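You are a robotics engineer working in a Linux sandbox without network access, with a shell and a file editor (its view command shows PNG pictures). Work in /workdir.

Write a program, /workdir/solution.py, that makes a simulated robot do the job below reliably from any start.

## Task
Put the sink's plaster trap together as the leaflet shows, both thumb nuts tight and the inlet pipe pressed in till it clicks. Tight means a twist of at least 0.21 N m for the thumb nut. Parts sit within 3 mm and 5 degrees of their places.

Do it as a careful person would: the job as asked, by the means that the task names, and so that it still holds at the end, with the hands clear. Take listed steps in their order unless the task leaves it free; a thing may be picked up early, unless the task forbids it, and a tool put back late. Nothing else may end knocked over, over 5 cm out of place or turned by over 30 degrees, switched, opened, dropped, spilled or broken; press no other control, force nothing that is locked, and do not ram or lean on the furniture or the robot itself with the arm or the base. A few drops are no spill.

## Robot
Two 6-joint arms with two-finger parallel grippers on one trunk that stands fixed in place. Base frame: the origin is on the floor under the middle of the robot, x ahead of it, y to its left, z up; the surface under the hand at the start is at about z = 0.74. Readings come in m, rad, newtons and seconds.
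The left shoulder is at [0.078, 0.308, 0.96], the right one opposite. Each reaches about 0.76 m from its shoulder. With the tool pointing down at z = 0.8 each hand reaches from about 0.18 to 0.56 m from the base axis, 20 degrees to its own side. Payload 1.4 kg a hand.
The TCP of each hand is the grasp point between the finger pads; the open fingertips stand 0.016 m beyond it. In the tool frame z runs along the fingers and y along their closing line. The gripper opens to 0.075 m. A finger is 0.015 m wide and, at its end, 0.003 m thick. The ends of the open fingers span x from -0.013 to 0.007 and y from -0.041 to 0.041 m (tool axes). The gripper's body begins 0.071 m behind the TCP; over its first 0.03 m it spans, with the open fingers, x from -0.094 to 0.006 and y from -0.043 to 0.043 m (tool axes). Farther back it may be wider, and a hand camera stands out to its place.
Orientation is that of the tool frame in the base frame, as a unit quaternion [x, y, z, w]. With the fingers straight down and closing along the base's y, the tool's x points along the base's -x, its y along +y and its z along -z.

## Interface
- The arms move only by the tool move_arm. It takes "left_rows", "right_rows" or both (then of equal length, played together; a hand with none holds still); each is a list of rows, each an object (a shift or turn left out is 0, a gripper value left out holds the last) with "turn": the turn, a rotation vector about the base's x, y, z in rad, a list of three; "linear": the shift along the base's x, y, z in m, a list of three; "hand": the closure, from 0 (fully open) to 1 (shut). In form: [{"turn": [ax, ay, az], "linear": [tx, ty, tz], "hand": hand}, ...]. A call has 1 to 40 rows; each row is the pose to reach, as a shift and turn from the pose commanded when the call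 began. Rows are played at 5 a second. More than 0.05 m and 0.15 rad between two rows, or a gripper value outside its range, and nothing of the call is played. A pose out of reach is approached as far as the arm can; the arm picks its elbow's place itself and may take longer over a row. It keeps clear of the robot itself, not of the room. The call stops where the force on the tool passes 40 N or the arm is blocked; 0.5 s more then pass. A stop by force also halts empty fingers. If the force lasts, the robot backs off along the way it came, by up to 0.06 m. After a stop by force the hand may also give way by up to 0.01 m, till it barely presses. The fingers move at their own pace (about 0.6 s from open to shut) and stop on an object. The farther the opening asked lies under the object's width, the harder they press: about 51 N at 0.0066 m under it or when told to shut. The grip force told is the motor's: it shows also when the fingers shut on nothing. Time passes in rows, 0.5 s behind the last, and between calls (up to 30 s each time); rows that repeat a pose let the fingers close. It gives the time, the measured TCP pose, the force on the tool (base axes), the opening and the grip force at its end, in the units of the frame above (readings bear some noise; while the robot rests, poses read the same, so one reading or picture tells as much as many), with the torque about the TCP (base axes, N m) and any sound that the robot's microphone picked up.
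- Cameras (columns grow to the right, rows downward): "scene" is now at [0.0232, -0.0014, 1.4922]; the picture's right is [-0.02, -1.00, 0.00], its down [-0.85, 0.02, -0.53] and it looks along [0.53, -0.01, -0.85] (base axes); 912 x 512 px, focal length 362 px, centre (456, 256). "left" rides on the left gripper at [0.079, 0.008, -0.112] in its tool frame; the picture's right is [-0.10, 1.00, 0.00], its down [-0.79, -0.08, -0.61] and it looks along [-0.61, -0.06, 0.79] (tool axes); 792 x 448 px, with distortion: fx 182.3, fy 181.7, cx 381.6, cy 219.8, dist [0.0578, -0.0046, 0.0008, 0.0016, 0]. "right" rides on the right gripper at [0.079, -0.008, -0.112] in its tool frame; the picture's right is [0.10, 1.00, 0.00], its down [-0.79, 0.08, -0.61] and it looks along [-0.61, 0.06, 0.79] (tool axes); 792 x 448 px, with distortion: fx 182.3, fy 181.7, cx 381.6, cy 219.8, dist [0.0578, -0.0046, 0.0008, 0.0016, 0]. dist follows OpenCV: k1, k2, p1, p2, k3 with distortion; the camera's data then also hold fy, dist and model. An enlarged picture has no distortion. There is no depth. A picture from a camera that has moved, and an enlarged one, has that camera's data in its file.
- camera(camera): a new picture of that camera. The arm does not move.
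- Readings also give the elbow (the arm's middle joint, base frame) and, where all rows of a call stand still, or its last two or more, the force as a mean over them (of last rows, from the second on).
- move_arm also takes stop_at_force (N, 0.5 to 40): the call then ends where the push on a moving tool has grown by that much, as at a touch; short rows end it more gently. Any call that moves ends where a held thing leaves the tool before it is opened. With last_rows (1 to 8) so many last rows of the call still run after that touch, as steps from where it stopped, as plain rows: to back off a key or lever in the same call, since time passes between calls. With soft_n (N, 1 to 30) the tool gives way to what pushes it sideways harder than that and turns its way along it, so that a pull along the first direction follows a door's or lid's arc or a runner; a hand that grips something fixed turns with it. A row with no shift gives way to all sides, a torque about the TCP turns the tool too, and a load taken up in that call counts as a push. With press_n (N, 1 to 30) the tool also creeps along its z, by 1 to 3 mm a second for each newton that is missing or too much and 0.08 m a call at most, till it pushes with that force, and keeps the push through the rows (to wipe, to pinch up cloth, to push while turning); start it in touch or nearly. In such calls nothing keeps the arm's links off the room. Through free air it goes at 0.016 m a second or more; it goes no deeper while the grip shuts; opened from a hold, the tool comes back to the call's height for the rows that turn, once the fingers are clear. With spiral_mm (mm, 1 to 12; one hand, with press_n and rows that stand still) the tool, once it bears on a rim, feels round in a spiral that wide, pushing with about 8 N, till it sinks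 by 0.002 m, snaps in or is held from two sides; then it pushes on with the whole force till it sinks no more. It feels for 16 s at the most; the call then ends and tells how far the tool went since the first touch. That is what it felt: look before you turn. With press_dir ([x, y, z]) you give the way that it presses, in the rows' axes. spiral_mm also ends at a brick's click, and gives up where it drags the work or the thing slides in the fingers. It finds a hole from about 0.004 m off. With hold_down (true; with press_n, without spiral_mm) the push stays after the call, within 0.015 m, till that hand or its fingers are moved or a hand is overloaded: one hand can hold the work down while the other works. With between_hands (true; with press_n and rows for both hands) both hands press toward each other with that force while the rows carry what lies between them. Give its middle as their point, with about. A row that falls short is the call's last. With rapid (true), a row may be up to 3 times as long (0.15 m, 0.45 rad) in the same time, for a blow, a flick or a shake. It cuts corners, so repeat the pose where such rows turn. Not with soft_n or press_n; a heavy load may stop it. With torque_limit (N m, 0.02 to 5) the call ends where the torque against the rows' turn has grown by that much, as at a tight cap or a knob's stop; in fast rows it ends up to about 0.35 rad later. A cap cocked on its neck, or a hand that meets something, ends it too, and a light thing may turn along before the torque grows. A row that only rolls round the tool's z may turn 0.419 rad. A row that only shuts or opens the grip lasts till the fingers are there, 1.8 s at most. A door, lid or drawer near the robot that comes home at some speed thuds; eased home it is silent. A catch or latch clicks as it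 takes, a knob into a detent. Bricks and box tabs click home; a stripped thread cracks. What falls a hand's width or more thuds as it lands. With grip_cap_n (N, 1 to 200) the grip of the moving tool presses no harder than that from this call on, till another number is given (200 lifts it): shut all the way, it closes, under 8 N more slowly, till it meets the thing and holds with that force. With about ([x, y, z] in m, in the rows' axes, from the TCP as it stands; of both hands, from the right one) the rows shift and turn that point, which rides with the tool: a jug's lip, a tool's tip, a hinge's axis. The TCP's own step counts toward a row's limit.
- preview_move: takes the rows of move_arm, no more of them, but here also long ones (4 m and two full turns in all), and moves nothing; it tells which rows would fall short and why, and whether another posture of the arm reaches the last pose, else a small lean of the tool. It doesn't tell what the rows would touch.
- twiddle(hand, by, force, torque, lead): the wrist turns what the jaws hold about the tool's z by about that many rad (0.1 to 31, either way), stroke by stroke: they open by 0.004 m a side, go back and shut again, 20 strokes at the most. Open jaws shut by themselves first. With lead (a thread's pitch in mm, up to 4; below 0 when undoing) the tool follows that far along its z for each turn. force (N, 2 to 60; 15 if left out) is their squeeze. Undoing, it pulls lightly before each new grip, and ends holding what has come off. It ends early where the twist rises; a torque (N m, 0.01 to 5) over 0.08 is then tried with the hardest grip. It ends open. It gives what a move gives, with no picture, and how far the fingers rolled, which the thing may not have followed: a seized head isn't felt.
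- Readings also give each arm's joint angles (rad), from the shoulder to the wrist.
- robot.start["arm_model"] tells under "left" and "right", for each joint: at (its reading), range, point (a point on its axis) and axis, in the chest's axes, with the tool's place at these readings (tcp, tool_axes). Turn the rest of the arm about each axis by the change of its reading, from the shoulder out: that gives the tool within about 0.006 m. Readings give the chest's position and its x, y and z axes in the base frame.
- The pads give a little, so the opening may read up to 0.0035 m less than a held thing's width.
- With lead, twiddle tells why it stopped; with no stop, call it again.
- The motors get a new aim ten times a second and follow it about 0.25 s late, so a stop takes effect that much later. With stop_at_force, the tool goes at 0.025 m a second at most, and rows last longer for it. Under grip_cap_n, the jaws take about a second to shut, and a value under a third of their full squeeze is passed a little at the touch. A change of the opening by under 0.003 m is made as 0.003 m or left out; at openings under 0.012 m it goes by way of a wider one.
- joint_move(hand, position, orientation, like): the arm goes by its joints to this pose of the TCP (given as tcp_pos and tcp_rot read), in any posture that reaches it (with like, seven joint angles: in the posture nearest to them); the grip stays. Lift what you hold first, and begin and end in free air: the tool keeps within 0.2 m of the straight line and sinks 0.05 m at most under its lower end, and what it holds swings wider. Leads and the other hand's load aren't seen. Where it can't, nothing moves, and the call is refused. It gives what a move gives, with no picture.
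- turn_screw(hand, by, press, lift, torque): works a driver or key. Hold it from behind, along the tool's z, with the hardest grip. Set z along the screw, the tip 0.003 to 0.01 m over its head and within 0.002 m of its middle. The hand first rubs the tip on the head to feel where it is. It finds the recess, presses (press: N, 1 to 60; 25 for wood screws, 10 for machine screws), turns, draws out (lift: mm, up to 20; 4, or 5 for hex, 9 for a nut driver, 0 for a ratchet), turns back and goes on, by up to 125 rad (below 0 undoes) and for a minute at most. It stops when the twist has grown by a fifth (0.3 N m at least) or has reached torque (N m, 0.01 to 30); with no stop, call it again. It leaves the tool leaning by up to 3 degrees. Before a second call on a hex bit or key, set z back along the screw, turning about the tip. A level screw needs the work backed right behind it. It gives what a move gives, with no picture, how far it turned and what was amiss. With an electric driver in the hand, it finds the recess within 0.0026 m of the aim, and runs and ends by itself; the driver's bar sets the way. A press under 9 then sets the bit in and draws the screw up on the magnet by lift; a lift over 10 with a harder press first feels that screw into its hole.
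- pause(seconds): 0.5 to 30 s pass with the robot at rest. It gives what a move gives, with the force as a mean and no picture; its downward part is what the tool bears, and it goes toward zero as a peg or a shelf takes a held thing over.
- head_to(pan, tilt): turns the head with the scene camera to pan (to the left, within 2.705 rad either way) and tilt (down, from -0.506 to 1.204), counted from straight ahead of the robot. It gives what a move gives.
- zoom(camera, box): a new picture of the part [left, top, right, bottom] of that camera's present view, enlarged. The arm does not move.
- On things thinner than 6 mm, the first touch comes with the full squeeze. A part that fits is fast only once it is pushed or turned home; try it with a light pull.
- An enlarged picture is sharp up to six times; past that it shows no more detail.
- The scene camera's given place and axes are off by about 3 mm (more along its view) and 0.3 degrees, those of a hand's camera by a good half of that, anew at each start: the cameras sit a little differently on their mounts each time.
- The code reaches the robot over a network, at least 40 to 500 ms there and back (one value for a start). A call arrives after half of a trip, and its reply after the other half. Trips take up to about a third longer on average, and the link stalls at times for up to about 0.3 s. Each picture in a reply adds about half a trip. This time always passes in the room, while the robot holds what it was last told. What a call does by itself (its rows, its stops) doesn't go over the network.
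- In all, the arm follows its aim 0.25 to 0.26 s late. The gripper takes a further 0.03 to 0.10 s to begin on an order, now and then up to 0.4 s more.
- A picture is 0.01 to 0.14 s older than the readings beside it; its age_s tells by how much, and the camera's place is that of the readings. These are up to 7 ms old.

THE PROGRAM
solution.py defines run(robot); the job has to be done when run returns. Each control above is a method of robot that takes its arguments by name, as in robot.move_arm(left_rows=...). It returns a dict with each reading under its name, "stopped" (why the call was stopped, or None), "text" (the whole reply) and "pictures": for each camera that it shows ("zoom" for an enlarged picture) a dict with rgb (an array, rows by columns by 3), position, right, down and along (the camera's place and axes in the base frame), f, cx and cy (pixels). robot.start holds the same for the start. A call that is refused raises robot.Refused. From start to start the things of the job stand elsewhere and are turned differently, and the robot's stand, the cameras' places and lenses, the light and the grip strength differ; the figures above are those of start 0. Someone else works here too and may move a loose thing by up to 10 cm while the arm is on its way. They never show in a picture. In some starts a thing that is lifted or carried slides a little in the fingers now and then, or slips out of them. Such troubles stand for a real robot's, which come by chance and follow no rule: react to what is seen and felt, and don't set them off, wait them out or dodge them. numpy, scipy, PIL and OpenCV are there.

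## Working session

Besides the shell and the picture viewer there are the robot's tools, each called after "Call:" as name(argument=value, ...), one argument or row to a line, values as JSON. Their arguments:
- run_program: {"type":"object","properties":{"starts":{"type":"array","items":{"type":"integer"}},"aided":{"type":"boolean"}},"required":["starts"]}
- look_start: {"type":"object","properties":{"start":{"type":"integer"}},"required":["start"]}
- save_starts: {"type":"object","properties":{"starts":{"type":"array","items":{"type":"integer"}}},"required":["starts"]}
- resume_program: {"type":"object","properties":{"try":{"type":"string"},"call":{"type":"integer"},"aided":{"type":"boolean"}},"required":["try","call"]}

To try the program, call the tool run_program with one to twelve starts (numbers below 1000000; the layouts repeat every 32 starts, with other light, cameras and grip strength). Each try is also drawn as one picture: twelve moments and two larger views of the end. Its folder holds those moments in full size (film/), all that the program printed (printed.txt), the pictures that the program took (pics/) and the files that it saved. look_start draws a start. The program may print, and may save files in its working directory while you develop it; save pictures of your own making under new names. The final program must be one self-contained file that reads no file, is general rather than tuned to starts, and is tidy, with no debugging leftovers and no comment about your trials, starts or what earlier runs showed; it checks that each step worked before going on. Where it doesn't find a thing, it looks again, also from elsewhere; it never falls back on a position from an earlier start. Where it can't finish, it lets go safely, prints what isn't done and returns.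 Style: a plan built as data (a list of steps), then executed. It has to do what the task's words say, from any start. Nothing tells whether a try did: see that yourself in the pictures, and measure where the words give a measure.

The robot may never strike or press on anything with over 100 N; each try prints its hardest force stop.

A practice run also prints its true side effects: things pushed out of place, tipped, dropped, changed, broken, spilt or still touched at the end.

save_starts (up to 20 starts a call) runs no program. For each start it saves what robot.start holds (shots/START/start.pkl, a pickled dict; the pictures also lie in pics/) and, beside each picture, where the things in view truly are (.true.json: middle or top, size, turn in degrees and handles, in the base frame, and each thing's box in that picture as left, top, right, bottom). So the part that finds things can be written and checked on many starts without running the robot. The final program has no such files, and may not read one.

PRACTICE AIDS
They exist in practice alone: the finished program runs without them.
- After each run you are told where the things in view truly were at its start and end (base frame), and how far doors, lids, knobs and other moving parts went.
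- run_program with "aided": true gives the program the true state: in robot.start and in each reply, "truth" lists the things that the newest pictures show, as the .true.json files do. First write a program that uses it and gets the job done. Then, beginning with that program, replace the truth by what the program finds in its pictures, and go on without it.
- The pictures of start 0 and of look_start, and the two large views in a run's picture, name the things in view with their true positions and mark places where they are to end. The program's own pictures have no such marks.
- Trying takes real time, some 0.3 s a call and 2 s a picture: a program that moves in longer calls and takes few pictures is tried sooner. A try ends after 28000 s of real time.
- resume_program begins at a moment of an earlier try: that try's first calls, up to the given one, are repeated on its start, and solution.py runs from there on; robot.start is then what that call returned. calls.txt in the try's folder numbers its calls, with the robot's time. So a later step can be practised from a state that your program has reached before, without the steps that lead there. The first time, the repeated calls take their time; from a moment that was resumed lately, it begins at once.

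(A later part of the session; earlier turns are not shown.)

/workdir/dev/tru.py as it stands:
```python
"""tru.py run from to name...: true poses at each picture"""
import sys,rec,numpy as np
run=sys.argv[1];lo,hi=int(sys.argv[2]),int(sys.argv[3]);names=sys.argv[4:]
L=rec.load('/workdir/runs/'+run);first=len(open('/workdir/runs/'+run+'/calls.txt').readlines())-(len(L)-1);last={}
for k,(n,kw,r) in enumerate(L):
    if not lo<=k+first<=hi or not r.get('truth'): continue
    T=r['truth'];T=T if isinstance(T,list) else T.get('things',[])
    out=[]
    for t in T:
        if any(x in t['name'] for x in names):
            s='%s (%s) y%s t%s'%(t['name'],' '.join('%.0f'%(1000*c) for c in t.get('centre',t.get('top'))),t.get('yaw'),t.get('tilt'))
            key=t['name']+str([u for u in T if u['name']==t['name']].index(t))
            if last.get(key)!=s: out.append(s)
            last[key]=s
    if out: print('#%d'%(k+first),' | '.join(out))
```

```bash
cd /workdir/dev; python3 lg.py 052_start346 380 400 | cut -c1-170 | head -24; echo;  python3 lg.py 052_start347 650 672 -v | cut -c1-150 | head -50
```

```text
== 052_start346
. #380 scene first nut: sup 0.60 shown 1.00 d [-1.3 0.1 -5.4] r 0.2
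. #380 scene first nut: sup 0.23 shown 1.00 d [0.2 -0. 0.4] r 1.6
. #380 scene first nut: sup 0.23 shown 1.00 d [-0.5 0. -0.9] r 1.4
. #380 scene first nut: sup 0.23 shown 1.00 d [-1.2 0.1 -2.2] r 1.4
. #380 scene first nut: sup 0.23 shown 1.00 d [-2.2 0.1 -2.9] r 1.0
off first nut 1.2 False
HOP right second nut take(329.3 -186.7 759.4 y-90.0 t30.0) spare 78 -> spot (285.0 -280.0 740.0 y-90.0 t0.0) spare 38
anchor #381 r at [329.5 -187.5 802.8] err [0.3 -0.7 -1.6] behind [0.3 0.3 0.3 0.1 -0.6 0.4] lead [-0.1 -0. -0.3 0.3 -0.3 -0.1]
TROUBLE set_down the right arm finds no free way
Trying again: the right arm finds no free way.
anchor #390 r at [197.5 -461.3 1040.5] err [0.7 2.1 -0. ] behind [-0.5 -0.2 -1.1 0.8 0.4 -0.9] lead [-0.1 0.1 -0.4 0.4 -0.2 -0.2]
ck 390  . #391 scene lid: sup 0.30 shown 0.94 d [-0.1 2.5 -0.1] r 0.6
. #392 scene lid: sup 0.22 shown 0.94 d [0. 1.6 -0.7] r 1.0
. #393 scene first nut: sup 0.58 shown 1.00 d [-1.6 0.1 -5.4] r 0.2
. #393 scene first nut: sup 0.22 shown 1.00 d [0.2 -0.1 -0.3] r 1.1
. #393 scene first nut: sup 0.23 shown 1.00 d [-0.9 0. -0.6] r 1.3
. #393 scene first nut: sup 0.23 shown 1.00 d [-1.7 0.1 -1.9] r 1.3
. #393 scene first nut: sup 0.22 shown 1.00 d [-2.4 0.1 -3.2] r 1.1
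off first nut 1.2 False
HOP right second nut take(196.9 -461.4 1042.0 y-51.6 t8.9) spare 138 -> spot (360.0 -280.0 740.0 y-105.0 t0.0) spare 86
anchor #394 r at [360.5 -282.3 801.6] err [0.4 -0.3 -1.3] behind [0.1 0.5 0.1 0.4 -0.7 0.3] lead [-0.1 0.1 -0.4 0.5 -0.2 -0.2]
anchor #399 r at [196.1 -462.6 1041.6] err [-0.8 1. 1.1] behind [-0.3 -0.3 -0.9 0.5 0.3 -0.7] lead [-0.1 0.1 -0.4 0.4 -0.2 -0.2]
ck 399  

== 052_start347
go #651 r at [199.4 -456.5 1037.9] err [1. 3.2 -0.8] F [2.1 -0.3 1.3] w 44.2
anchor #651 r at [199.4 -456.5 1037.9] err [1. 3.2 -0.8] behind [-0.9 -0.1 0. 0.2 -0.3 -0. ] lead [-0.2 0.2 -0.2 0. -0.3 0. ]
WITHDRAW
CHECKPOINT 651
STOCK
 . #652 scene lid: sup 0.08 shown 0.89 d [1. 0.6 0.2] r 0.4
 . #653 scene lid: sup 0.06 shown 0.88 d [1.3 -0.5 0.2] r 0.7
 . #653 scene lid: sup 0.54 shown 0.87 d [9.5 -4.4 -0.3] r 3.0
 . #652 scene pipe: sup 0.59 shown 1.00 d [0.1 0. -0.2] r 0.1
known tank(367.1 -69.3 740.2 y-144.0 t0.2) lid(368.1 -68.8 825.2 y-144.1 t0.3) blue weir(389.8 -52.8 744.1 y-144.0 t0.2) yellow weir(356.6 -76.9 744.3
Done: run the second nut down and tighten it.
INSPECT
 . #654 scene lid: sup 0.56 shown 0.89 d [0.1 -0.2 -0.1] r 0.1
 . #654 scene tank: sup 0.52 shown 0.29 d [0.3 -0.6 -0.1] r 0.2
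 . #654 scene first nut: sup 0.55 shown 1.00 d [0.2 -0.4 -0. ] r 0.9
 . #654 scene first nut: sup 0.55 shown 1.00 d [0.6 -0.4 0.9] r 0.8
 . #654 scene first nut: sup 0.55 shown 1.00 d [-0. -0.4 -0.7] r 0.9
 . #654 scene first nut: sup 0.55 shown 1.00 d [-0.7 -0.3 -2.3] r 1.0
 . #654 scene first nut: sup 0.54 shown 1.00 d [-1.4 -0.3 -3.9] r 1.1
 . #654 scene first nut: sup 0.53 shown 1.00 d [-2.1 -0.2 -5.4] r 1.2
 . #654 scene first nut: sup 0.18 shown 1.00 d [0.5 -0.3 -0.9] r 1.2
 . #654 scene first nut: sup 0.18 shown 1.00 d [-0.3 -0.2 -2.1] r 1.2
 . #654 scene first nut: sup 0.15 shown 1.00 d [-0.9 -0.1 -3.5] r 1.6
 . #654 scene first nut: sup 0.55 shown 1.00 d [0.2 -0.4 -0. ] r 0.9
off first nut 1.7 False
AT #654 12:01:11 cpu 80
HOP right first nut take(328.7 -19.5 849.1 y51.1 t0.2) q[47. 38. 83. 58. 90. -4.] spare 92 -> seat (329.9 -18.0 827.9 y51.1 t0.2) q[47. 38. 83. 58. 90
 TAKE
 go #655 r at [325.6 -18.4 894.2] err [-3.2 1.2 0.1] F [-4.7 -5.1 -1.5] w 50.3
 anchor #655 r at [325.6 -18.4 894.2] err [-3.2 1.2 0.1] behind [-0. 1.2 -1.5 0.2 0.2 -0.6] lead [-0.2 0.3 -0.5 0.2 -0.3 -0.1]
 . #656 right first nut: sup 0.68 shown 1.00 d [4.8 -7.2 -0.1] r 0.5
 slide #657 r at [331. -21.8 867.2] err [0.4 0.4 -2. ] F [0.8 0.7 1.5] w 50.3
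 . #658 right first nut: sup 0.67 shown 1.00 d [2.6 -4.2 -0.1] r 0.2
 slide #659 r at [333.5 -22.1 848.9] err [2.5 0.9 -0.4] F [0.9 2. 3.4] w 50.3
 grip #660 r at [334.7 -23.2 848.8] err [3.2 0.4 -0.4] F [0.3 -0.4 4.4] w 26.7
 SCREW
 RELEASE
 grip #661 r at [334.7 -23.3 848.8] err [3.2 0.3 -0.4] F [-1. -0.1 1.8] w 36.7
 STROKE
 bear #662 r at [335.8 -24.9 848.5] err [0.9 -0.9 -5. ] F [3.1 3.7 0.3] w 36.7
 . #663 right lid: sup 0.17 shown 0.75 d [0. 2. 0.5] r 0.5
 . #663 right lid: sup 0.30 shown 0.70 d [6.9 -10.1 -2.9] r 0.9
 . #663 right lid: sup 0.31 shown 0.71 d [6.9 -10.1 -2.9] r 0.9
 . #663 right lid: sup 0.45 shown 0.70 d [7.8 -8.8 0.5] r 0.8
 . #663 right first nut: sup 0.18 shown 0.98 d [3.5 -0. 0.9] r 0.9
 TROUBLE stroke the lid is not where it was
Trying again: the lid is not where it was.
WITHDRAW
 grip #664 r at [335.3 -25.4 848.3] err [0.4 -1.4 -5.2] F [0.9 0.4 -1.4] w 48.8
```

```bash
cd /workdir/dev; python3 lg.py 052_start363 70 100 -v | grep -v "\. #\|anchor\|known" | cut -c1-150 | head -48; python3 tru.py 052_start363 76 96 blue | cut -c1-100 | head -12; grep "^HOP" ../runs/052_start344/log.txt | cut -c1-75,100-150 | head -14
```

```text
== 052_start363
 shake #72 l at [377.9 -67.3 874.5] err [-0.8 1.2 -0.9] F [-0.8 0.5 0.4] w 3.6 in tank (13.6 0.0 69.3 y-0.3 t0.1)
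 LOWER
 slide #73 l at [378.5 -66.8 852.3] err [0.2 0.7 -0.1] F [-0.3 -0.3 1.7] w 3.6 in tank (13.2 -0.8 47.0 y-0.2 t0.2)
 RELEASE
 grip #74 l at [378.9 -67.2 852.5] err [0.6 0.3 0.2] F [0. 0.1 1.1] w 13.7
go #76 l at [163.6 469.7 1040.4] err [-0.1 -0. 0.7] F [2.1 0.5 1.3] w 13.7
WITHDRAW
CHECKPOINT 76
STOCK
INSPECT
off yellow weir 0.0 True
Done: slide the yellow weir into its slots.
AT #78 11:25:53 cpu 34
HOP left blue weir skew 36 take(692.7 44.4 813.8 y-90.9 t71.1) q[15. 76. 47. -11. 56. -29.] spare 9 -> seat (409.7 -124.8 774.1 y170.1 t0.1) q[31. 47.
 TAKE
 go #79 l at [693.4 44.9 861.4] err [0.3 0.5 2.6] F [-3.4 2.4 2. ] w 44.6
 slide #81 l at [693.2 44.7 835.9] err [-0.7 0.5 0.8] F [-2.5 0.8 1. ] w 44.6
 slide #83 l at [696.1 44.3 820.8] err [1.5 0.1 5.6] F [-3.9 1.2 2.1] w 44.6
 slide #84 l at [691.1 44.6 815.2] err [-3.3 0.3 -14.5] F [2.7 -0.3 -1.3] w 44.6
 slide #85 l at [695.4 43.7 817.1] err [1. -0.6 2.5] F [-3.3 1.7 2. ] w 44.6
 grip #86 l at [692.8 41.8 817.7] err [-1.7 -2.5 2.7] F [-2. 2.6 2.5] w 10.1
 LIFT
 WORK_LOOSE
 bear #87 l at [719.1 44.3 917.7] err [0. 0. 0.] F [-0.1 1. -0.2] w 0.0 STOP stopped in row 4 (left hand): the held thing left the tool; the commanded
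 bear #88 l at [680.1 46.8 895.6] err [-1. 2.6 -10.1] F [3.7 -0.7 -1.8] w 0.0
 TROUBLE lift the blue weir is not in the fingers
Trying again: the blue weir is not in the fingers.
WITHDRAW
 grip #90 l at [680.9 46.2 906. ] err [-0.3 1.9 -9.1] F [1.2 0.1 -1.7] w 11.9
 go #92 l at [164.8 470. 1041.2] err [0.9 0.5 0.4] F [2.2 1.6 1.6] w 11.9
CHECKPOINT 93
STOCK
AT #95 11:26:51 cpu 40
HOP left blue weir skew 36 take(689.9 39.4 813.4 y-98.7 t73.2) q[16. 75. 52. -18. 57. -29.] spare 17 -> seat (409.7 -124.8 774.0 y170.1 t0.1) q[31. 47
 TAKE
 go #96 l at [696.7 39.9 865.5] err [2.3 0.5 6.6] F [-11.5 3.5 1.6] w 45.0
 slide #98 l at [695.8 40.2 840.4] err [1.1 1.3 5.2] F [-5.5 2. 0.6] w 45.0
 slide #99 l at [693.4 40.4 837.4] err [-1.3 1.3 -12.3] F [-1.1 0.1 -2. ] w 45.0
 slide #100 l at [694.9 38.1 837.9] err [0.3 -1. 3.2] F [-2.3 0.5 2.1] w 45.0
#76 tall blue weir (697 0 784) y180.0 t6
#86 tall blue weir (700 -3 784) y-179.0 t1
#87 tall blue weir (698 -5 784) y180.0 t3
HOP left lid take(371.7 105.1 765.1 y-83.5 t0.0) q[ 36.  41.  99.  39.  89. (335.0 315.0 740.0 y-90.0 t0.0) q[  5.  22. 133.  
HOP left tank take(491.9 106.5 826.7 y4.6 t9.9) q[22. 52. 62. 56. 94. 27.] 60.0 740.0 y-85.4 t0.0) q[ 45.  21. 113.  38.  97. 
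HOP left green weir take(488.9 333.1 800.5 y0.0 t10.0) q[-6. 44. 83. 42. 87(359.3 6.2 744.0 y-85.4 t0.0) q[42. 40. 89. 42. 97.
HOP left yellow weir take(489.5 253.3 810.5 y-0.3 t10.0) q[ 5. 43. 82. 43. t (356.5 46.3 744.2 y-84.8 t0.1) q[38. 33. 99. 39. 
HOP left yellow weir take(353.1 46.0 837.5 y5.2 t9.9) q[38. 30. 97. 44. 96.356.4 46.3 744.2 y-84.8 t0.1) q[38. 33. 99. 39. 96.
HOP left blue weir take(489.6 293.1 820.5 y-0.3 t10.1) q[ 0. 41. 82. 45. 90(352.6 87.1 744.2 y-84.8 t0.1) q[ 33.  27. 107.  37
HOP right yellow weir take(353.0 46.0 836.8 y5.2 t10.0) q[49. 46. 71. 55. 9 (356.3 46.2 744.3 y-84.8 t0.1) q[49. 48. 74. 50. 9
HOP left yellow weir take(353.0 45.9 830.7 y5.3 t10.0) q[38. 31. 97. 43. 96(356.3 46.1 744.3 y-84.8 t0.1) q[38. 33. 99. 39. 96
HOP left yellow weir take(353.0 45.9 826.0 y5.3 t10.0) q[38. 31. 98. 42. 96(356.3 46.1 744.2 y-84.7 t0.1) q[38. 33. 99. 39. 96
HOP left yellow weir take(353.0 45.8 821.9 y5.3 t10.0) q[38. 32. 98. 41. 96(356.3 46.1 744.2 y-84.7 t0.1) q[38. 33. 99. 39. 96
HOP left yellow weir take(353.0 45.8 820.9 y5.3 t10.0) q[38. 32. 98. 41. 96(356.3 46.1 744.2 y-84.7 t0.1) q[38. 33. 99. 39. 96
HOP left yellow weir take(353.0 45.8 817.2 y5.3 t10.0) q[38. 32. 99. 40. 96(356.3 46.1 744.2 y-84.7 t0.1) q[38. 33. 99. 39. 96
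HOP right basket take(604.6 -95.7 813.9 y16.4 t30.1) q[22. 57. 58. 33. 93. 49.4 120.8 744.1 y95.3 t0.1) q[ 53.  45.  80.  31. 
HOP left lid take(335.0 315.0 765.0 y-90.0 t0.0) q[  4.  22. 132.  24.  89.(355.1 59.0 824.2 y-84.7 t0.1) q[ 42.  35.  88.  56
```

```bash
cd /workdir/dev; python3 lg.py 052_start344 84 215 -v | grep -v "\. #\|anchor\|known\|STOCK\|WITHDRAW\|CHECK\|INSPECT\|AT #\|RELEASE\|TAKE\| go #" | cut -c1-150 | head -90
```

```text
== 052_start344
 slide #86 l at [488.8 253.9 829.9] err [-0.7 0.3 -0.2] F [0.2 1. 1.5] w 27.1
 slide #88 l at [488.4 253.9 809.9] err [-1.1 0.4 -0.3] F [-3.5 1.6 1.4] w 27.1
 grip #89 l at [488.3 253.8 808.3] err [-1.2 0.4 -1.7] F [1.6 0.2 2.5] w 4.1
 LIFT
 ENTER
 slide #94 l at [352.3 47.1 892.5] err [-0.6 0.5 -0.4] F [0.7 0. 1.5] w 4.1 in tank (12.4 -0.8 90.6 y-0.0 t0.2)
 shake #97 l at [353.4 46.2 875.7] err [0.4 -0.4 4. ] F [1. -1.1 1.4] w 4.1 in tank (13.6 0.6 74.1 y-0.2 t0.3)
 shake #98 l at [353.2 46.6 869. ] err [0.2 -0. 1.3] F [-2.3 0.9 -0.7] w 4.1 in tank (13.0 0.3 67.4 y-0.2 t0.1)
 LOWER
 slide #99 l at [352.4 45.8 834.3] err [0. 0. 0.] F [0.8 -0.3 1.6] w 0.0 STOP stopped in row 8 (left hand): the held thing left the tool; the commande
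 grip #100 l at [352.7 45.9 834.7] err [0.3 0.1 0.4] F [0.1 0.4 0.1] w 13.9
go #102 l at [187.3 456. 1037.7] err [-1.1 -0.6 -0.2] F [0.9 1.2 1.4] w 13.9
off yellow weir 28.7 False
HOP left yellow weir take(353.1 46.0 837.5 y5.2 t9.9) q[38. 30. 97. 44. 96. 43.] spare 95 -> seat (356.4 46.3 744.2 y-84.8 t0.1) q[38. 33. 99. 39. 96.
 slide #108 l at [352.2 47.1 857.9] err [-0.5 0.6 1.3] F [0.3 -0.5 1.9] w 26.9
 slide #110 l at [351.8 50.3 837.5] err [-0.1 2.8 1.4] F [1.8 -0.8 0.9] w 26.9
 shake #111 l at [352.6 47.8 837.2] err [0.3 0.6 0.7] F [-1.5 0.8 -0.1] w 26.9
 grip #112 l at [352.2 48.3 837.4] err [-0. 1. 1.1] F [-0.6 1.4 -1.2] w 0.0
 TROUBLE take the fingers miss the yellow weir
Trying again: the fingers miss the yellow weir.
 grip #113 l at [353.1 47.9 837.4] err [0.9 0.6 1. ] F [-0.3 1.1 -0.6] w 12.0
off yellow weir 27.9 False
HOP left blue weir take(489.6 293.1 820.5 y-0.3 t10.1) q[0. 41. 82. 45. 90. -1.] spare 90 -> seat (352.6 87.1 744.2 y-84.8 t0.1) q[33. 27. 107. 37. 96
 slide #120 l at [489.6 291.7 840. ] err [-0. -1.9 -0.1] F [-4.3 0.9 0.4] w 26.9
 slide #122 l at [489.6 294.2 821.2] err [-0.1 0.3 1.1] F [-0.7 -0.3 1.2] w 26.9
 grip #123 l at [487.9 295. 817.8] err [-1.8 1. -2.2] F [-0.5 0.5 1.6] w 4.1
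 LIFT
 ENTER
 slide #128 l at [346.9 88.5 902.4] err [-1.6 1.3 -1.1] F [-0.2 0.9 -0.1] w 4.1 in tank (-29.8 -1.8 89.9 y0.1 t0.3)
 shake #131 l at [349.1 88.5 882.6] err [0.5 1.4 0.7] F [-1.5 1. 0.1] w 4.1 in tank (-29.3 0.7 70.7 y0.2 t0.2)
 LOWER
 slide #132 l at [348.3 87.7 815.6] err [-0.2 0.7 1.7] F [-0.4 -0.1 4.3] w 4.1 in tank (-28.9 -0.5 3.7 y0.2 t0.2)
 grip #133 l at [348.3 87.3 816.1] err [-0.2 0.3 2.2] F [1.2 0.9 0.6] w 14.2
go #135 l at [185.8 457. 1038.1] err [-2.7 0.3 0.2] F [1.5 -0.7 0.4] w 14.2
off blue weir -0.0 True
Done: slide the blue weir into its slots.
off yellow weir 27.9 False
HOP right yellow weir take(353.0 46.0 836.8 y5.2 t10.0) q[49. 46. 71. 55. 97. 44.] spare 63 -> seat (356.3 46.2 744.3 y-84.8 t0.1) q[49. 48. 74. 50. 9
 slide #141 r at [352. 45.1 852.5] err [-0.8 -0.2 -1.8] F [0.8 0.7 1.4] w 26.9
 slide #143 r at [350.7 44.4 832.8] err [-1.5 -0.8 -0.1] F [-0.2 0.7 1.2] w 26.9
 grip #144 r at [350.8 44.3 831.9] err [-1.3 -0.8 -0.6] F [0.4 -0.6 1.7] w 3.6
 LOWER
 slide #145 r at [350.4 44.9 829.2] err [-0.3 -0.7 24.2] F [-2.9 -4.7 10.8] w 3.6 in tank (13.5 -0.1 25.9 y0.3 t0.5)
 grip #146 r at [350.7 44. 831.5] err [0. -1.5 26.8] F [-0.6 -1.2 0.3] w 14.4
go #148 r at [205.1 -470.9 1036.1] err [1.9 -0.5 -0.8] F [2.9 -2.5 2.2] w 14.4
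off yellow weir 21.9 False
HOP left yellow weir take(353.0 45.9 830.7 y5.3 t10.0) q[38. 31. 97. 43. 96. 43.] spare 90 -> seat (356.3 46.1 744.3 y-84.8 t0.1) q[38. 33. 99. 39. 96
 slide #153 l at [352.8 46.1 848.9] err [-0.3 0.2 0. ] F [-0.1 -0.4 1.2] w 27.1
 slide #155 l at [352.8 45.8 825.8] err [-0.3 -0.2 -1.8] F [-0.5 -0.6 0.6] w 27.1
 grip #156 l at [352.9 45.6 825.2] err [-0.3 -0.5 -2.2] F [0.5 0.1 1.9] w 3.8
 LOWER
 slide #157 l at [353. 45.2 823.6] err [0.2 -0.7 19.3] F [-1.7 0.3 13.6] w 3.8 in tank (14.3 0.6 21.2 y-0.1 t0.7)
 grip #158 l at [353. 45.8 825.2] err [0.2 -0.1 21. ] F [-0.6 1. 1.1] w 13.9
go #160 l at [189.4 455.4 1036.1] err [0.9 -1.8 -1.6] F [1.6 0.6 1.8] w 13.9
off yellow weir 17.2 False
HOP left yellow weir take(353.0 45.9 826.0 y5.3 t10.0) q[38. 31. 98. 42. 96. 43.] spare 87 -> seat (356.3 46.1 744.2 y-84.7 t0.1) q[38. 33. 99. 39. 96
 slide #165 l at [353.8 44.7 845. ] err [0.8 -1.3 0.2] F [-0.6 -0.2 1.5] w 26.9
 slide #167 l at [353.7 46.8 823.5] err [0.3 0.8 0.8] F [-1.1 -0.6 1.3] w 26.9
 grip #168 l at [353.6 46.7 823.3] err [0.2 0.7 0.6] F [-1.5 -0.6 3.6] w 3.8
 LOWER
 slide #169 l at [352.4 44.4 822. ] err [-0.5 -1.5 15.5] F [2.1 -0.8 11.8] w 3.8 in tank (14.9 -1.4 17.2 y-0.3 t0.7)
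 grip #170 l at [351.9 46.7 805.9] err [-0.9 0.7 -0.1] F [-0.4 2.5 2.1] w 13.9
go #172 l at [188.5 458.8 1037.3] err [-0.3 1.6 -0.3] F [1.9 0.7 0.8] w 13.9
off yellow weir 13.2 False
HOP left yellow weir take(353.0 45.8 821.9 y5.3 t10.0) q[38. 32. 98. 41. 96. 43.] spare 84 -> seat (356.3 46.1 744.2 y-84.7 t0.1) q[38. 33. 99. 39. 96
 slide #177 l at [352. 45.8 842. ] err [-0.5 -0.2 -0.5] F [1.8 0.4 2.5] w 26.9
 slide #179 l at [352.5 45.4 821.9] err [0.4 -0.5 0.9] F [0.5 0.3 1.6] w 26.9
 grip #180 l at [352.6 45.3 821.9] err [0.5 -0.6 0.9] F [0.2 -0.3 3.1] w 3.8
 LOWER
 slide #181 l at [354.3 46. 821.5] err [1.3 0.1 14.2] F [-4.7 4.4 6.8] w 3.8 in tank (13.3 1.9 16.2 y-0.0 t0.7)
 grip #182 l at [354. 45.8 822.6] err [1. -0.1 15.3] F [-0.5 0.3 0.7] w 13.9
go #184 l at [188.3 457.9 1036.3] err [-0.4 0.8 -1.5] F [2.3 1.8 1.4] w 13.9
off yellow weir 12.2 False
HOP left yellow weir take(353.0 45.8 820.9 y5.3 t10.0) q[38. 32. 98. 41. 96. 43.] spare 84 -> seat (356.3 46.1 744.2 y-84.7 t0.1) q[38. 33. 99. 39. 96
 slide #189 l at [353. 45.4 840.2] err [-0.9 -1. -0.6] F [-0.7 0.3 1.2] w 26.9
 slide #191 l at [352.5 46.4 820. ] err [-1.1 0. 0.6] F [0.1 0.5 1.4] w 26.9
 grip #192 l at [351.9 46.7 818.5] err [-1.7 0.2 -0.9] F [-0.5 -0.9 1.9] w 4.1
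 LOWER
 slide #193 l at [350.8 45.1 817.5] err [-1.3 -0.7 10.5] F [-0.7 1. 7.8] w 3.8 in tank (14.3 -1.6 12.4 y-0.3 t0.7)
 grip #194 l at [351.1 45.5 818.5] err [-1. -0.3 11.6] F [0.7 -0.6 -0.3] w 13.9
go #196 l at [189. 457.5 1036.5] err [0.5 0. -1.9] F [2.4 1.8 2.4] w 13.9
off yellow weir 8.4 False
HOP left yellow weir take(353.0 45.8 817.2 y5.3 t10.0) q[38. 32. 99. 40. 96. 43.] spare 81 -> seat (356.3 46.1 744.2 y-84.7 t0.1) q[38. 33. 99. 39. 96
 slide #201 l at [351.1 47.9 835.4] err [-1.6 2.3 -1.1] F [-1.1 0.9 1.1] w 26.9
 slide #203 l at [352. 45.8 816.8] err [-0.8 0.1 0.3] F [0. -0.6 0.5] w 26.9
 grip #204 l at [351.2 45.7 815.2] err [-1.6 0.1 -1.3] F [-1. 1.1 1.2] w 4.1
 LOWER
 slide #205 l at [351.2 45.6 814.7] err [-0.8 -0.2 7.7] F [0.8 0.2 5.3] w 3.8 in tank (13.3 -1.1 9.7 y-0.4 t0.3)
 grip #206 l at [351.5 45.9 815.4] err [-0.5 0.1 8.4] F [0.5 0.1 1.2] w 13.9
```

```bash
cd /workdir/dev; python3 tru.py 052_start344 84 215 yellow\ weir tank | cut -c1-120 | awk 'NR%2==0' | head -30
```

```text
#90 middle yellow weir (504 259 879) y-90.0 t0
#94 middle yellow weir (363 52 863) y-85.0 t1
#98 middle yellow weir (364 52 839) y-85.0 t1
#144 trap tank (364 51 792) y-85.0 t0 | middle yellow weir (363 51 777) y-85.0 t0
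#146 trap tank (363 51 792) y-85.0 t0 | middle yellow weir (363 51 777) y-85.0 t0
#157 middle yellow weir (363 51 777) y-85.0 t0
#168 middle yellow weir (363 52 777) y-85.0 t0
#182 middle yellow weir (363 52 777) y-85.0 t0
#194 middle yellow weir (363 52 777) y-85.0 t0
```

```bash
cd /workdir; ls; wc -l src/*.py; cat src/h_job.py
```

```text
dev
pics
runs
shots
solution.py
src
start0
   163 src/a_geometry.py
   271 src/b_shapes.py
   230 src/c_vision.py
   114 src/d_belief.py
   224 src/e_arm.py
   329 src/f_world.py
   467 src/g_plan.py
   472 src/h_job.py
  2270 total
# ---------------------------------------------------------------- skills

THREAD_START, PITCH, FLAT = 6 * MM, 1 * MM, 45
SNUG, TIGHT = 0.18, 0.37
TUGS = ((14, 4), (16, 10))
CLICKS = {"click", "snap"}
MOST_HOPS, MOST_TROUBLES = 16, 8


class Fitter:
    """Carries out steps: looks, plans one hop, makes it, and looks again."""

    def __init__(self, robot):
        self.world = World(robot)
        self.planner, self.tank = Planner(self.world), self.world.tank
        self.unsurveyed = list(self.world.arms.values())
        self.hops = self.troubles = 0

    # ---- moving and looking

    def begin(self):
        """Park the arms, and find the tank, the weirs and what stands fast round them."""
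        world = self.world
        for arm in world.arms.values():
            arm.go([tucked(arm.joints()), PARK])
            arm.anchor()
        world.turn_head(0.0, 1.0)
        view = world.overview()
        for parts in ([self.tank], world.weirs):
            world.locate(view, parts)
            if not any(part.known() for part in parts):
                self.hunt(parts[0])
        world.find_fixtures(world.wide_view())
        world.locate(view, [part for part in world.loose_parts if not part.known()])
        world.find_table(view)

    def travel(self, arm, goal, opening=None):
        arm.go(self.planner.path(arm, goal, opening or arm.opening), opening=opening)
        arm.anchor()

    def rise(self, arm, height):
        """Draw the hand up as far as it reaches, and in where the arm would get too stretched."""
        tools = np.array([shifted(arm.target(), Z * height * share) for share in eased(height / 0.015)])
        elbow, wrist = arm.links(arm.joints())[1:3, :3, 3]
        inward, spare = (elbow - wrist) * (1, 1, 0) / np.linalg.norm(elbow - wrist), arm.reach(tools)[1]
        tools = shifted(tools, np.clip(np.clip(spare[0], 4 * MM, 8 * MM) - spare, 0, 0.02)[:, None] * inward)
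        q, spare, room = arm.reach(tools)
        within, arm.trim = np.cumprod((spare > 2 * MM) & (room > 0.02)).sum(), np.zeros(6)
        if within:
            arm.follow(q[:within], free=False)

    def hover(self, arm, point, distances, roll=0.0):
        """Bring the hand to where its camera looks at a point."""
        tools = np.array([pose(point) @ hold_at((0, 0, 0), heading, lean) @ pose(-Z * back)
                          for heading, lean, back in product(range(0, 360, 15), range(0, 61, 10), distances)])
        cost = self.planner.terrain().grasp_cost(arm, shifted(tools, -Z * 0.04), 0.04, 0.04)
        q = arm.reach(tools)[0]
        cost += 10 * np.linalg.norm(tools[:, :3, 3] - point, axis=1) + 3 * np.abs(q[:, 5] - roll)
        if not np.isfinite(cost).any():
            raise Trouble(f"the {arm.side} hand finds no place to look from")
        self.travel(arm, q[cost.argmin()], 0.04)

    def survey(self, arm):
        """Two looks at the tank from well above it, which show how the arm's joints are set."""
        for roll in (-0.6, 0.6):
            self.hover(arm, self.tank.middle(), (0.14, 0.18, 0.22), roll)
            if not any(self.world.look(arm.side, [self.world.face(self.tank)], margin=0.04)):
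                raise Trouble(f"the {arm.side} hand's camera does not show the tank")

    def hunt(self, part):
        """Look for a part from elsewhere: with the hands' cameras, at one patch of the table after another.
        Until the table is mapped, the hands stay high."""
        for arm, y in zip(self.world.arms.values(), (0.17, -0.2)):
            for x in (0.33, 0.5, 0.65):
                if self.world.table:
                    self.hover(arm, np.array([x, y, TABLE]), (0.22, 0.26, 0.3))
                else:
                    arm.go([tucked([0.4])])
                patch = np.array([(x - 0.14, y - 0.22), (x + 0.14, y + 0.22)])
                view = self.world.picture(arm.side, np.array(list(product(*patch.T, [TABLE]))))
                self.world.find(self.world.search(view, patch), part)
                if part.known():
                    break
            self.travel(arm, PARK)
            if part.known():
                return
        raise Trouble(f"the {part.name} is nowhere to be seen")

    def sight(self, arm, needed, also=(), margin=0.012, may_hide=False):
        """Measure parts with the hand's camera. Of the needed ones the first may hide the others."""
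        for part, shows in zip(needed, self.world.look(arm.side, [*needed, *also], margin)):
            if shows:
                part.missed_at.clear()
            elif shows is False and part is arm.held:
                self.world.find_in_hand(arm)
                raise Trouble(f"the {part.name} has moved in the fingers")
            elif shows is False:
                part.missed_at.append(part.middle())
                raise Trouble(f"the {part.name} is not where it was")
            elif part is needed[0] and not may_hide:
                raise Trouble(f"the {part.name} is out of sight")

    def guides(self):
        """The parts that show where the seats are."""
        return list(dict.fromkeys([self.world.face(self.tank), self.tank]))

    # ---- carrying

    def grips(self, arm, part, skew=0.0):
        """Whether the fingers have stopped at the part's width."""
        return -3.5 * MM < arm.opening + MM - self.planner.handlings[part.name].width < (3.5 + skew / 2) * MM

    def check_grip(self, arm):
        if not self.grips(arm, arm.held):
            part, arm.held = arm.held, None
            part.lose()
            raise Trouble(f"the {part.name} is not in the fingers")

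    def take(self, hop):
        """Grip a part. Fingers that are askew stay the farther apart the more they hold of it,
        so if they shut too far, they grip anew and deeper."""
        arm, part, how = hop.arm, hop.part, hop.grasp
        opening = self.planner.handlings[part.name].width + how.play

        def grip_pose(height, deeper=0.0):
            return shifted(part.steadied() @ how.take @ pose(Z * deeper), Z * height)

        self.travel(arm, arm.solve(grip_pose(APPROACH)), opening)
        part.loosen()
        self.sight(arm, [self.world.face(part)], margin=0.025)
        for deeper in (0, 3 * MM, 4 * MM):
            if deeper:
                arm.grip(opening)
                part.loosen(loose(4, 1))
            arm.settle(grip_pose(0.02, deeper), 4 * MM)
            self.sight(arm, [self.world.face(part)], may_hide=True)
            arm.settle(grip_pose(0, deeper), 3 * MM)
            if gap(arm.pose(), grip_pose(0, deeper))[0] > 7 * MM:
                raise Trouble(f"the fingers do not get round the {part.name}")
            taken = inv(arm.pose()) @ part.steadied()
            arm.grip(0)
            if arm.opening > (0.3 * how.skew - 2.3) * MM:
                break
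        if not self.grips(arm, part, how.skew):
            raise Trouble(f"the fingers miss the {part.name}")
        arm.held = part
        part.put(arm.pose() @ shifted(inv(how.hold), (apply(taken @ how.take, PAD) - PAD) * (1, 0, 1)),
                 gripped(2 + how.skew / 15, 3 + how.skew / 4), arm, PAD)

    def work_loose(self, arm, origin):
        """A grip that is askew tips a weir towards the robot and wedges it in the rack. So push it back
        while pulling, and only briefly, for it creeps out of such a grip."""
        part, start = arm.held, arm.target()
        outward = origin[:3, 0] * np.sign(origin[:3, 0] @ start[:3, 2])

        def risen():
            return (arm.pose() - start)[2, 3]

        def tug(pull, push):
            tool = shifted(start, (Z - 0.15 * outward) * min(risen(), 0.09))
            arm.bear([tool] * 4, -pull * np.array([0, 1, 1, 1]), apply(tool, PAD), push * outward)

        for pull, push in TUGS:
            tug(pull, push)
            if risen() > 0.012:
                break
        tug(0, 0)
        if risen() < 0.008:
            self.release(arm, origin, loose(2, 2))
            raise Trouble(f"the {part.name} sticks")

    def lift(self, hop, origin, height):
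        """Lift what the hand has taken. A weir that is gripped askew swings as it comes out."""
        arm, part, top = hop.arm, hop.part, hop.arm.target()[2, 3] + height
        if hop.grasp.askew():
            self.work_loose(arm, origin)
        self.rise(arm, max(top - arm.target()[2, 3], 0))
        self.check_grip(arm)
        if hop.grasp.askew():
            part.loosen(gripped(3, 10, 0))
            self.world.look("scene", [part], 0.03)
        self.sight(arm, [part])

    def release(self, arm, T, deviations, parent=None):
        """Open the fingers and note that the part is left at T."""
        part, arm.held = arm.held, None
        arm.grip(self.planner.handlings[part.name].width + RELEASE_PLAY)
        part.put(T, deviations, parent)

    def set_down(self, arm, goal):
        part, lift = arm.held, self.planner.handlings[arm.held.name].lift

        def tool_at(height):
            return shifted(goal, Z * height) @ inv(part.relative())

        self.travel(arm, arm.solve(tool_at(lift)))
        self.check_grip(arm)
        self.world.look(arm.side, [part])
        arm.slide(tool_at(-2 * MM), 0.008, free=False)
        if arm.error()[2] < -9 * MM:
            raise Trouble(f"the {part.name} does not come down to the table")
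        self.release(arm, goal, loose(3, 3))
        self.rise(arm, lift)

    def drag(self, arm, goal):
        self.rise(arm, 3 * MM)
        arm.slide(shifted(goal, Z * 3 * MM) @ inv(self.tank.relative()), 0.01, free=False)
        arm.slide(goal @ inv(self.tank.relative()), free=False)
        self.release(arm, goal, loose(6, 4))
        self.rise(arm, 0.045)

    # ---- fitting

    def height(self, step):
        """How far the step's part is above its seat."""
        return (inv(self.tank.pose()) @ step.part.pose())[2, 3] - step.seat[2, 3]

    def tool_over(self, hop, height, turn=0.0, aside=0.0):
        """The tool's pose with the held part at a height above its seat, turned clockwise by some degrees."""
        goal = shifted(hop.goal, Z * (height + hop.step.seat[2, 3] - hop.goal[2, 3]) + aside)
        return self.tank.pose() @ goal @ spin(Z, -turn * DEG) @ inv(hop.part.relative())

    def gauge(self, hop):
        """Measure the held part and its seat. The hand's camera sees a weir edge-on, so where that may have
        swung, the head's camera has the last word."""
        self.sight(hop.arm, [hop.part], self.guides())
        hop.part.loosen(gripped(3, 4, 0) * hop.grasp.askew())
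        self.world.look("scene", [hop.part] + self.guides())

    def rest_on_rim(self, arm, step):
        """Nothing stops a weir above the tank's rim, so one that seems to is lower in the fingers."""
        lower_by = np.clip(self.height(step) - step.mouth, 0, 0.012)
        step.part.put(shifted(step.part.pose(), -Z * lower_by), gripped(1, 1), arm, PAD)

    def enter(self, hop):
        """Bring the held part into the mouth of its seat; a nut is turned on by half a turn."""
        arm, part, step = hop.arm, hop.part, hop.step
        turn = -90 * (step.fasten == "screw")
        self.travel(arm, arm.solve(self.tool_over(hop, step.hover, turn)))
        self.check_grip(arm)
        self.sight(arm, [part, self.world.face(self.tank)])
        for attempt in range(4):
            arm.settle(self.tool_over(hop, step.mouth + 7 * MM, turn), 6 * MM)
            self.gauge(hop)
            heights = step.mouth + np.r_[np.linspace(6, -6, 12), np.linspace(-6, -14, 8)] * MM
            aside = apply(spin(Z, attempt * 120 * DEG), X * 1.2 * MM) * (attempt > 0)
            arm.shake([self.tool_over(hop, max(height, -4 * MM), turn, aside) for height in heights],
                      0.6 + 0.2 * attempt)
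            if turn:
                arm.bear([self.tool_over(hop, THREAD_START, turn * (1 - 2 * share)) for share in eased(15)],
                         3, part.middle())
            elif step.inside < self.height(step) < step.mouth - 3 * MM:
                arm.shake([shifted(arm.target(), Z * np.clip(arm.error()[2], -0.01, 0))] * 4, 0.8)
            self.check_grip(arm)
            astray = abs((inv(self.tank.pose()) @ part.pose() - step.seat)[0, 3]) > 6 * MM
            if self.height(step) < step.inside and not (astray and step.fasten == "lower"):
                return
            if part in self.world.weirs:
                self.rest_on_rim(arm, step)
            self.rise(arm, 0.025)
            part.loosen(gripped(2.5, 3))
        raise Trouble(f"the {part.name} does not go in")

    def lower(self, hop):
        arm, step, drop = hop.arm, hop.step, hop.goal[2, 3] - hop.step.seat[2, 3]
        arm.slide(self.tool_over(hop, drop - 2 * MM), 0.008, free=False)
        stuck = self.height(step) > drop + 6 * MM
        self.release(arm, self.tank.pose() @ shifted(hop.goal, Z * (stuck * self.height(step) - drop)),
                     spread((0.7, 0.7, 1.5 + 4 * stuck), 0.7), self.tank)
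        self.rise(arm, max(step.hover - drop - 0.03, 0.035))

    def stroke(self, arm, nut, stops, force, limit):
        """Roll the open fingers back round a nut, grip it and turn it on from stop to stop (degrees) till the
        twist passes a limit, bearing down so that the tank stays put. The hand's sag is made up for, lest the
        fingertips rub on the lid. Returns the last twist and stop."""
        def tool(roll):
            top = apply(nut.pose(), Z * (NUT_HEIGHT * MM + sag))
            return hold_at(top / MM, arm.bearing(top) - roll, 0)

        def rolls(start, end, pace):
            return [tool(start + (end - start) * share) for share in eased(abs(end - start) / pace)]

        sag = 0.0
        arm.bear(rolls(arm.roll(), stops[0], 15), 0, nut.middle())
        sag = np.clip(arm.error()[2], 0, 4 * MM)
        self.tank.put(self.tank.pose(), loose(1.5, 4), pivot=nut.middle())
        self.world.belief.doubt(nut.name, spread((0, 0, 0.7), 0))
        self.sight(arm, [self.world.lid], [nut])
        arm.slide(tool(stops[0]), free=False)
        arm.grip(0)
        if not self.grips(arm, nut):
            raise Trouble(f"the fingers miss the {nut.name}")
        point = between(nut.pose(), self.tank.pose(), 0.25)[:3, 3]
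        arm.bear([tool(stops[0])] * 4, np.linspace(0.25, 1, 4) * force, point)
        for start, stop in zip(stops, stops[1:]):
            twist = arm.roll_torque(arm.bear(rolls(start, stop, 12), force, point))
            pulled_aside = np.linalg.norm(arm.error()[:2]) > 9 * MM
            if twist > limit or pulled_aside:
                break
        nut.local[2, 3] = max(nut.local[2, 3] - (stop - stops[0]) / 360 * PITCH, (RIM + LID_THICKNESS) * MM)
        arm.bear([arm.pose()] * 3, np.linspace(0.6, 0, 3) * force, point)
        arm.grip(0.044)
        if pulled_aside:
            raise Trouble("the tank gives way")
        return twist, stop

    def screw(self, hop):
        """Run a nut down in long strokes. Then ease it, or take it by its flats till two short strokes in a row
        are hard. For those the fingers close across the tank, which keeps it from tipping."""
        arm, nut, step = hop.arm, hop.part, hop.step
        self.release(arm, self.tank.pose() @ shifted(hop.goal, Z * self.height(step)),
                     spread((0.3, 0.3, 1), 0.3), self.tank)
        twist, stop, tight = 0.0, 0, 0
        for _ in range(30):
            across = arm.bearing(nut.middle()) - yaw_of(self.tank.pose()) / DEG
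            flats = (stop + 15) % FLAT + np.arange(-105, 31, FLAT)
            flat = flats[np.abs(np.sin((flats + 15 - across) * DEG)).argmin()]
            if twist < SNUG:
                twist, stop = self.stroke(arm, nut, np.arange(-90, 91, 20), 15, SNUG)
            elif step.slack:
                self.stroke(arm, nut, np.clip(flat + 15, -70, 70) + np.array([30, 0, -30]), 24, np.inf)
                step.done = True
            else:
                twist, stop = self.stroke(arm, nut, flat + np.linspace(0, 30, 5), 24, TIGHT)
                tight = tight + 1 if twist > TIGHT else 0
                step.done = tight == 2
            if step.done:
                return self.rise(arm, 0.03)
        raise Trouble(f"the {nut.name} does not get tight")

    def press(self, hop):
        """Push harder and harder till the part is heard to click."""
        arm, part, step = hop.arm, hop.part, hop.step
        for force in (5, 12, 18, 22, 26, 30, 34):
            arm.bear([self.tool_over(hop, self.height(step) - MM)] * 4, force, part.middle())
            step.done = bool(CLICKS & set(self.world.sounds))
            if step.done:
                break
        arm.bear([arm.pose()] * 3, np.linspace(0.6, 0, 3) * force, part.middle())
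        self.release(arm, self.tank.pose() @ hop.goal, spread((1, 1, 3), 2), self.tank)
        self.rise(arm, 0.035)
        if not step.done:
            raise Trouble(f"the {part.name} does not click")

    # ---- one step

    def make(self, hop):
        arm, part, step = hop.arm, hop.part, hop.step
        entered = step and step.entered()
        if arm.held is not part:
            origin = part.steadied()
            height = step.hover if step and part.parent else self.planner.handlings[part.name].lift
            self.take(hop)
            if part is self.tank:
                return self.drag(arm, hop.goal)
            if not entered:
                self.lift(hop, origin, height)
        if not step:
            return self.set_down(arm, hop.goal)
        self.world.sounds.clear()
        if entered:
            hop.goal = hop.goal @ spin(Z, yaw_of(inv(self.tank.pose() @ hop.goal) @ part.pose()))
        else:
            self.enter(hop)
        getattr(self, step.fasten)(hop)

    def inspect(self, step):
        """See in a close picture how high a part is over its seat, or that it is not there at all."""
        world, part = self.world, step.part
        view = world.picture("scene", surface(self.tank, coarse=True), 0.03)
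        for guide in self.guides():
            if guide is not part:
                world.measure(view, guide)
        seat = self.tank.pose() @ step.seat @ spin(Z, step.turn())
        heights = np.r_[self.height(step), np.arange(0, step.mouth + 6 * MM, 3 * MM)]
        fit = world.best_of(view, part, [shifted(seat, Z * height) for height in heights],
                            spread((0.7, 0.7, 1.2), 0.7), self.tank, favour=0.15 * (heights == heights[0]))
        if fit and part in world.weirs and not world.shows_in_tank(view, part, fit):
            beside = [seat @ pose((x, 0, z)) @ spin(Y, lean * DEG) for x, z, lean
                      in product(np.arange(-20, 21, 10) * MM, (0, 0.025, 0.05), (-12, 0, 12))]
            fit = world.best_of(view, part, beside, spread((4, 1, 8), (2, 5, 5)), self.tank)
            if not (fit and world.shows_in_tank(view, part, fit)):
                return part.lose()
            part.put(world.camera_pose("scene", view.reported) @ fit.C, spread(2, 2), self.tank)
        elif fit and fit.support < GONE:
            return part.lose()
        step.done = step.fasten == "lower" and step.entered() and self.height(step) < 3.5 * MM

    def let_go(self, arm, keep):
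        """After a hop has failed: leave the tank, or a part in its seat, where it is; lift any other part
        clear and, unless it is among those to keep, put it down."""
        part, step = arm.held, self.planner.failures[-1].step
        if part is self.tank:
            self.release(arm, part.pose(), loose(6, 4))
        elif step and gap(part.pose(), self.tank.pose() @ step.seat)[0] < step.inside:
            self.release(arm, part.pose(), spread(3, 4), self.tank)
        else:
            self.rise(arm, np.clip(TABLE + 0.16 - part.middle()[2], 0, 0.1))
            if part not in keep:
                self.set_down(arm, self.planner.resting_place(arm))

    def withdraw(self, keep=()):
        """Park the arms."""
        for arm in self.world.arms.values():
            if arm.held:
                with suppress(Trouble):
                    self.check_grip(arm)
            if arm.held:
                self.let_go(arm, keep)
            if arm.held:
                with suppress(Trouble):
                    self.travel(arm, PARK)
            elif np.abs(arm.joints() - PARK).max() > 0.1:
                arm.grip(min(arm.opening + 0.012, FULL_OPENING))
                self.rise(arm, 0.05)
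                self.travel(arm, PARK)

    def review(self, steps):
        """Look at the table and the tank, and strike off the steps that are done."""
        self.world.take_stock()
        if not self.tank.known():
            self.hunt(self.tank)
        for step in list(steps):
            if step.part.parent is self.tank and not step.done:
                self.inspect(step)
            if step.done:
                print(f"Done: {step.name}.")
                steps.remove(step)
                self.hops = self.troubles = 0

    def advance(self, steps):
        """Make the next hop towards the steps that are due; the later ones have a say in where things are put."""
        while self.unsurveyed:
            self.survey(self.unsurveyed[0])
            self.travel(self.unsurveyed.pop(0), PARK)
        self.planner.easiest_first(steps)
        part = steps[0].part
        if not part.known() or (part.parent is None and self.troubles == MOST_TROUBLES // 2):
            self.hunt(part)
        hop = self.planner.next_hop(steps)
        self.planner.failures.append(hop)
        self.make(hop)
        self.planner.failures = [other for other in self.planner.failures if other.part is not hop.part]
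        self.travel(hop.arm, PARK)

    def carry_out(self, steps):
        """Work till the list of steps is empty, or till one of them has taken too many tries."""
        while steps:
            if self.hops == MOST_HOPS or self.troubles == MOST_TROUBLES:
                raise Trouble("too many tries")
            self.hops += 1
            try:
                self.withdraw(keep=self.world.parts if self.troubles % 2 else self.world.weirs)
                self.review(steps)
                if steps:
                    self.advance(steps)
            except Trouble as trouble:
                print(f"Trying again: {trouble}.")
                self.troubles += 1


def run(robot):
    fitter = Fitter(robot)
    steps = assembly(fitter.world)
    try:
        fitter.begin()
        fitter.carry_out(steps)
    except (Trouble, robot.Refused) as trouble:
        print(f"Stopping: {trouble}.")
        with suppress(Trouble, robot.Refused):
            fitter.withdraw()
    print("Not done: " + "; ".join(step.name for step in steps) if steps else "The trap is put together.")
```

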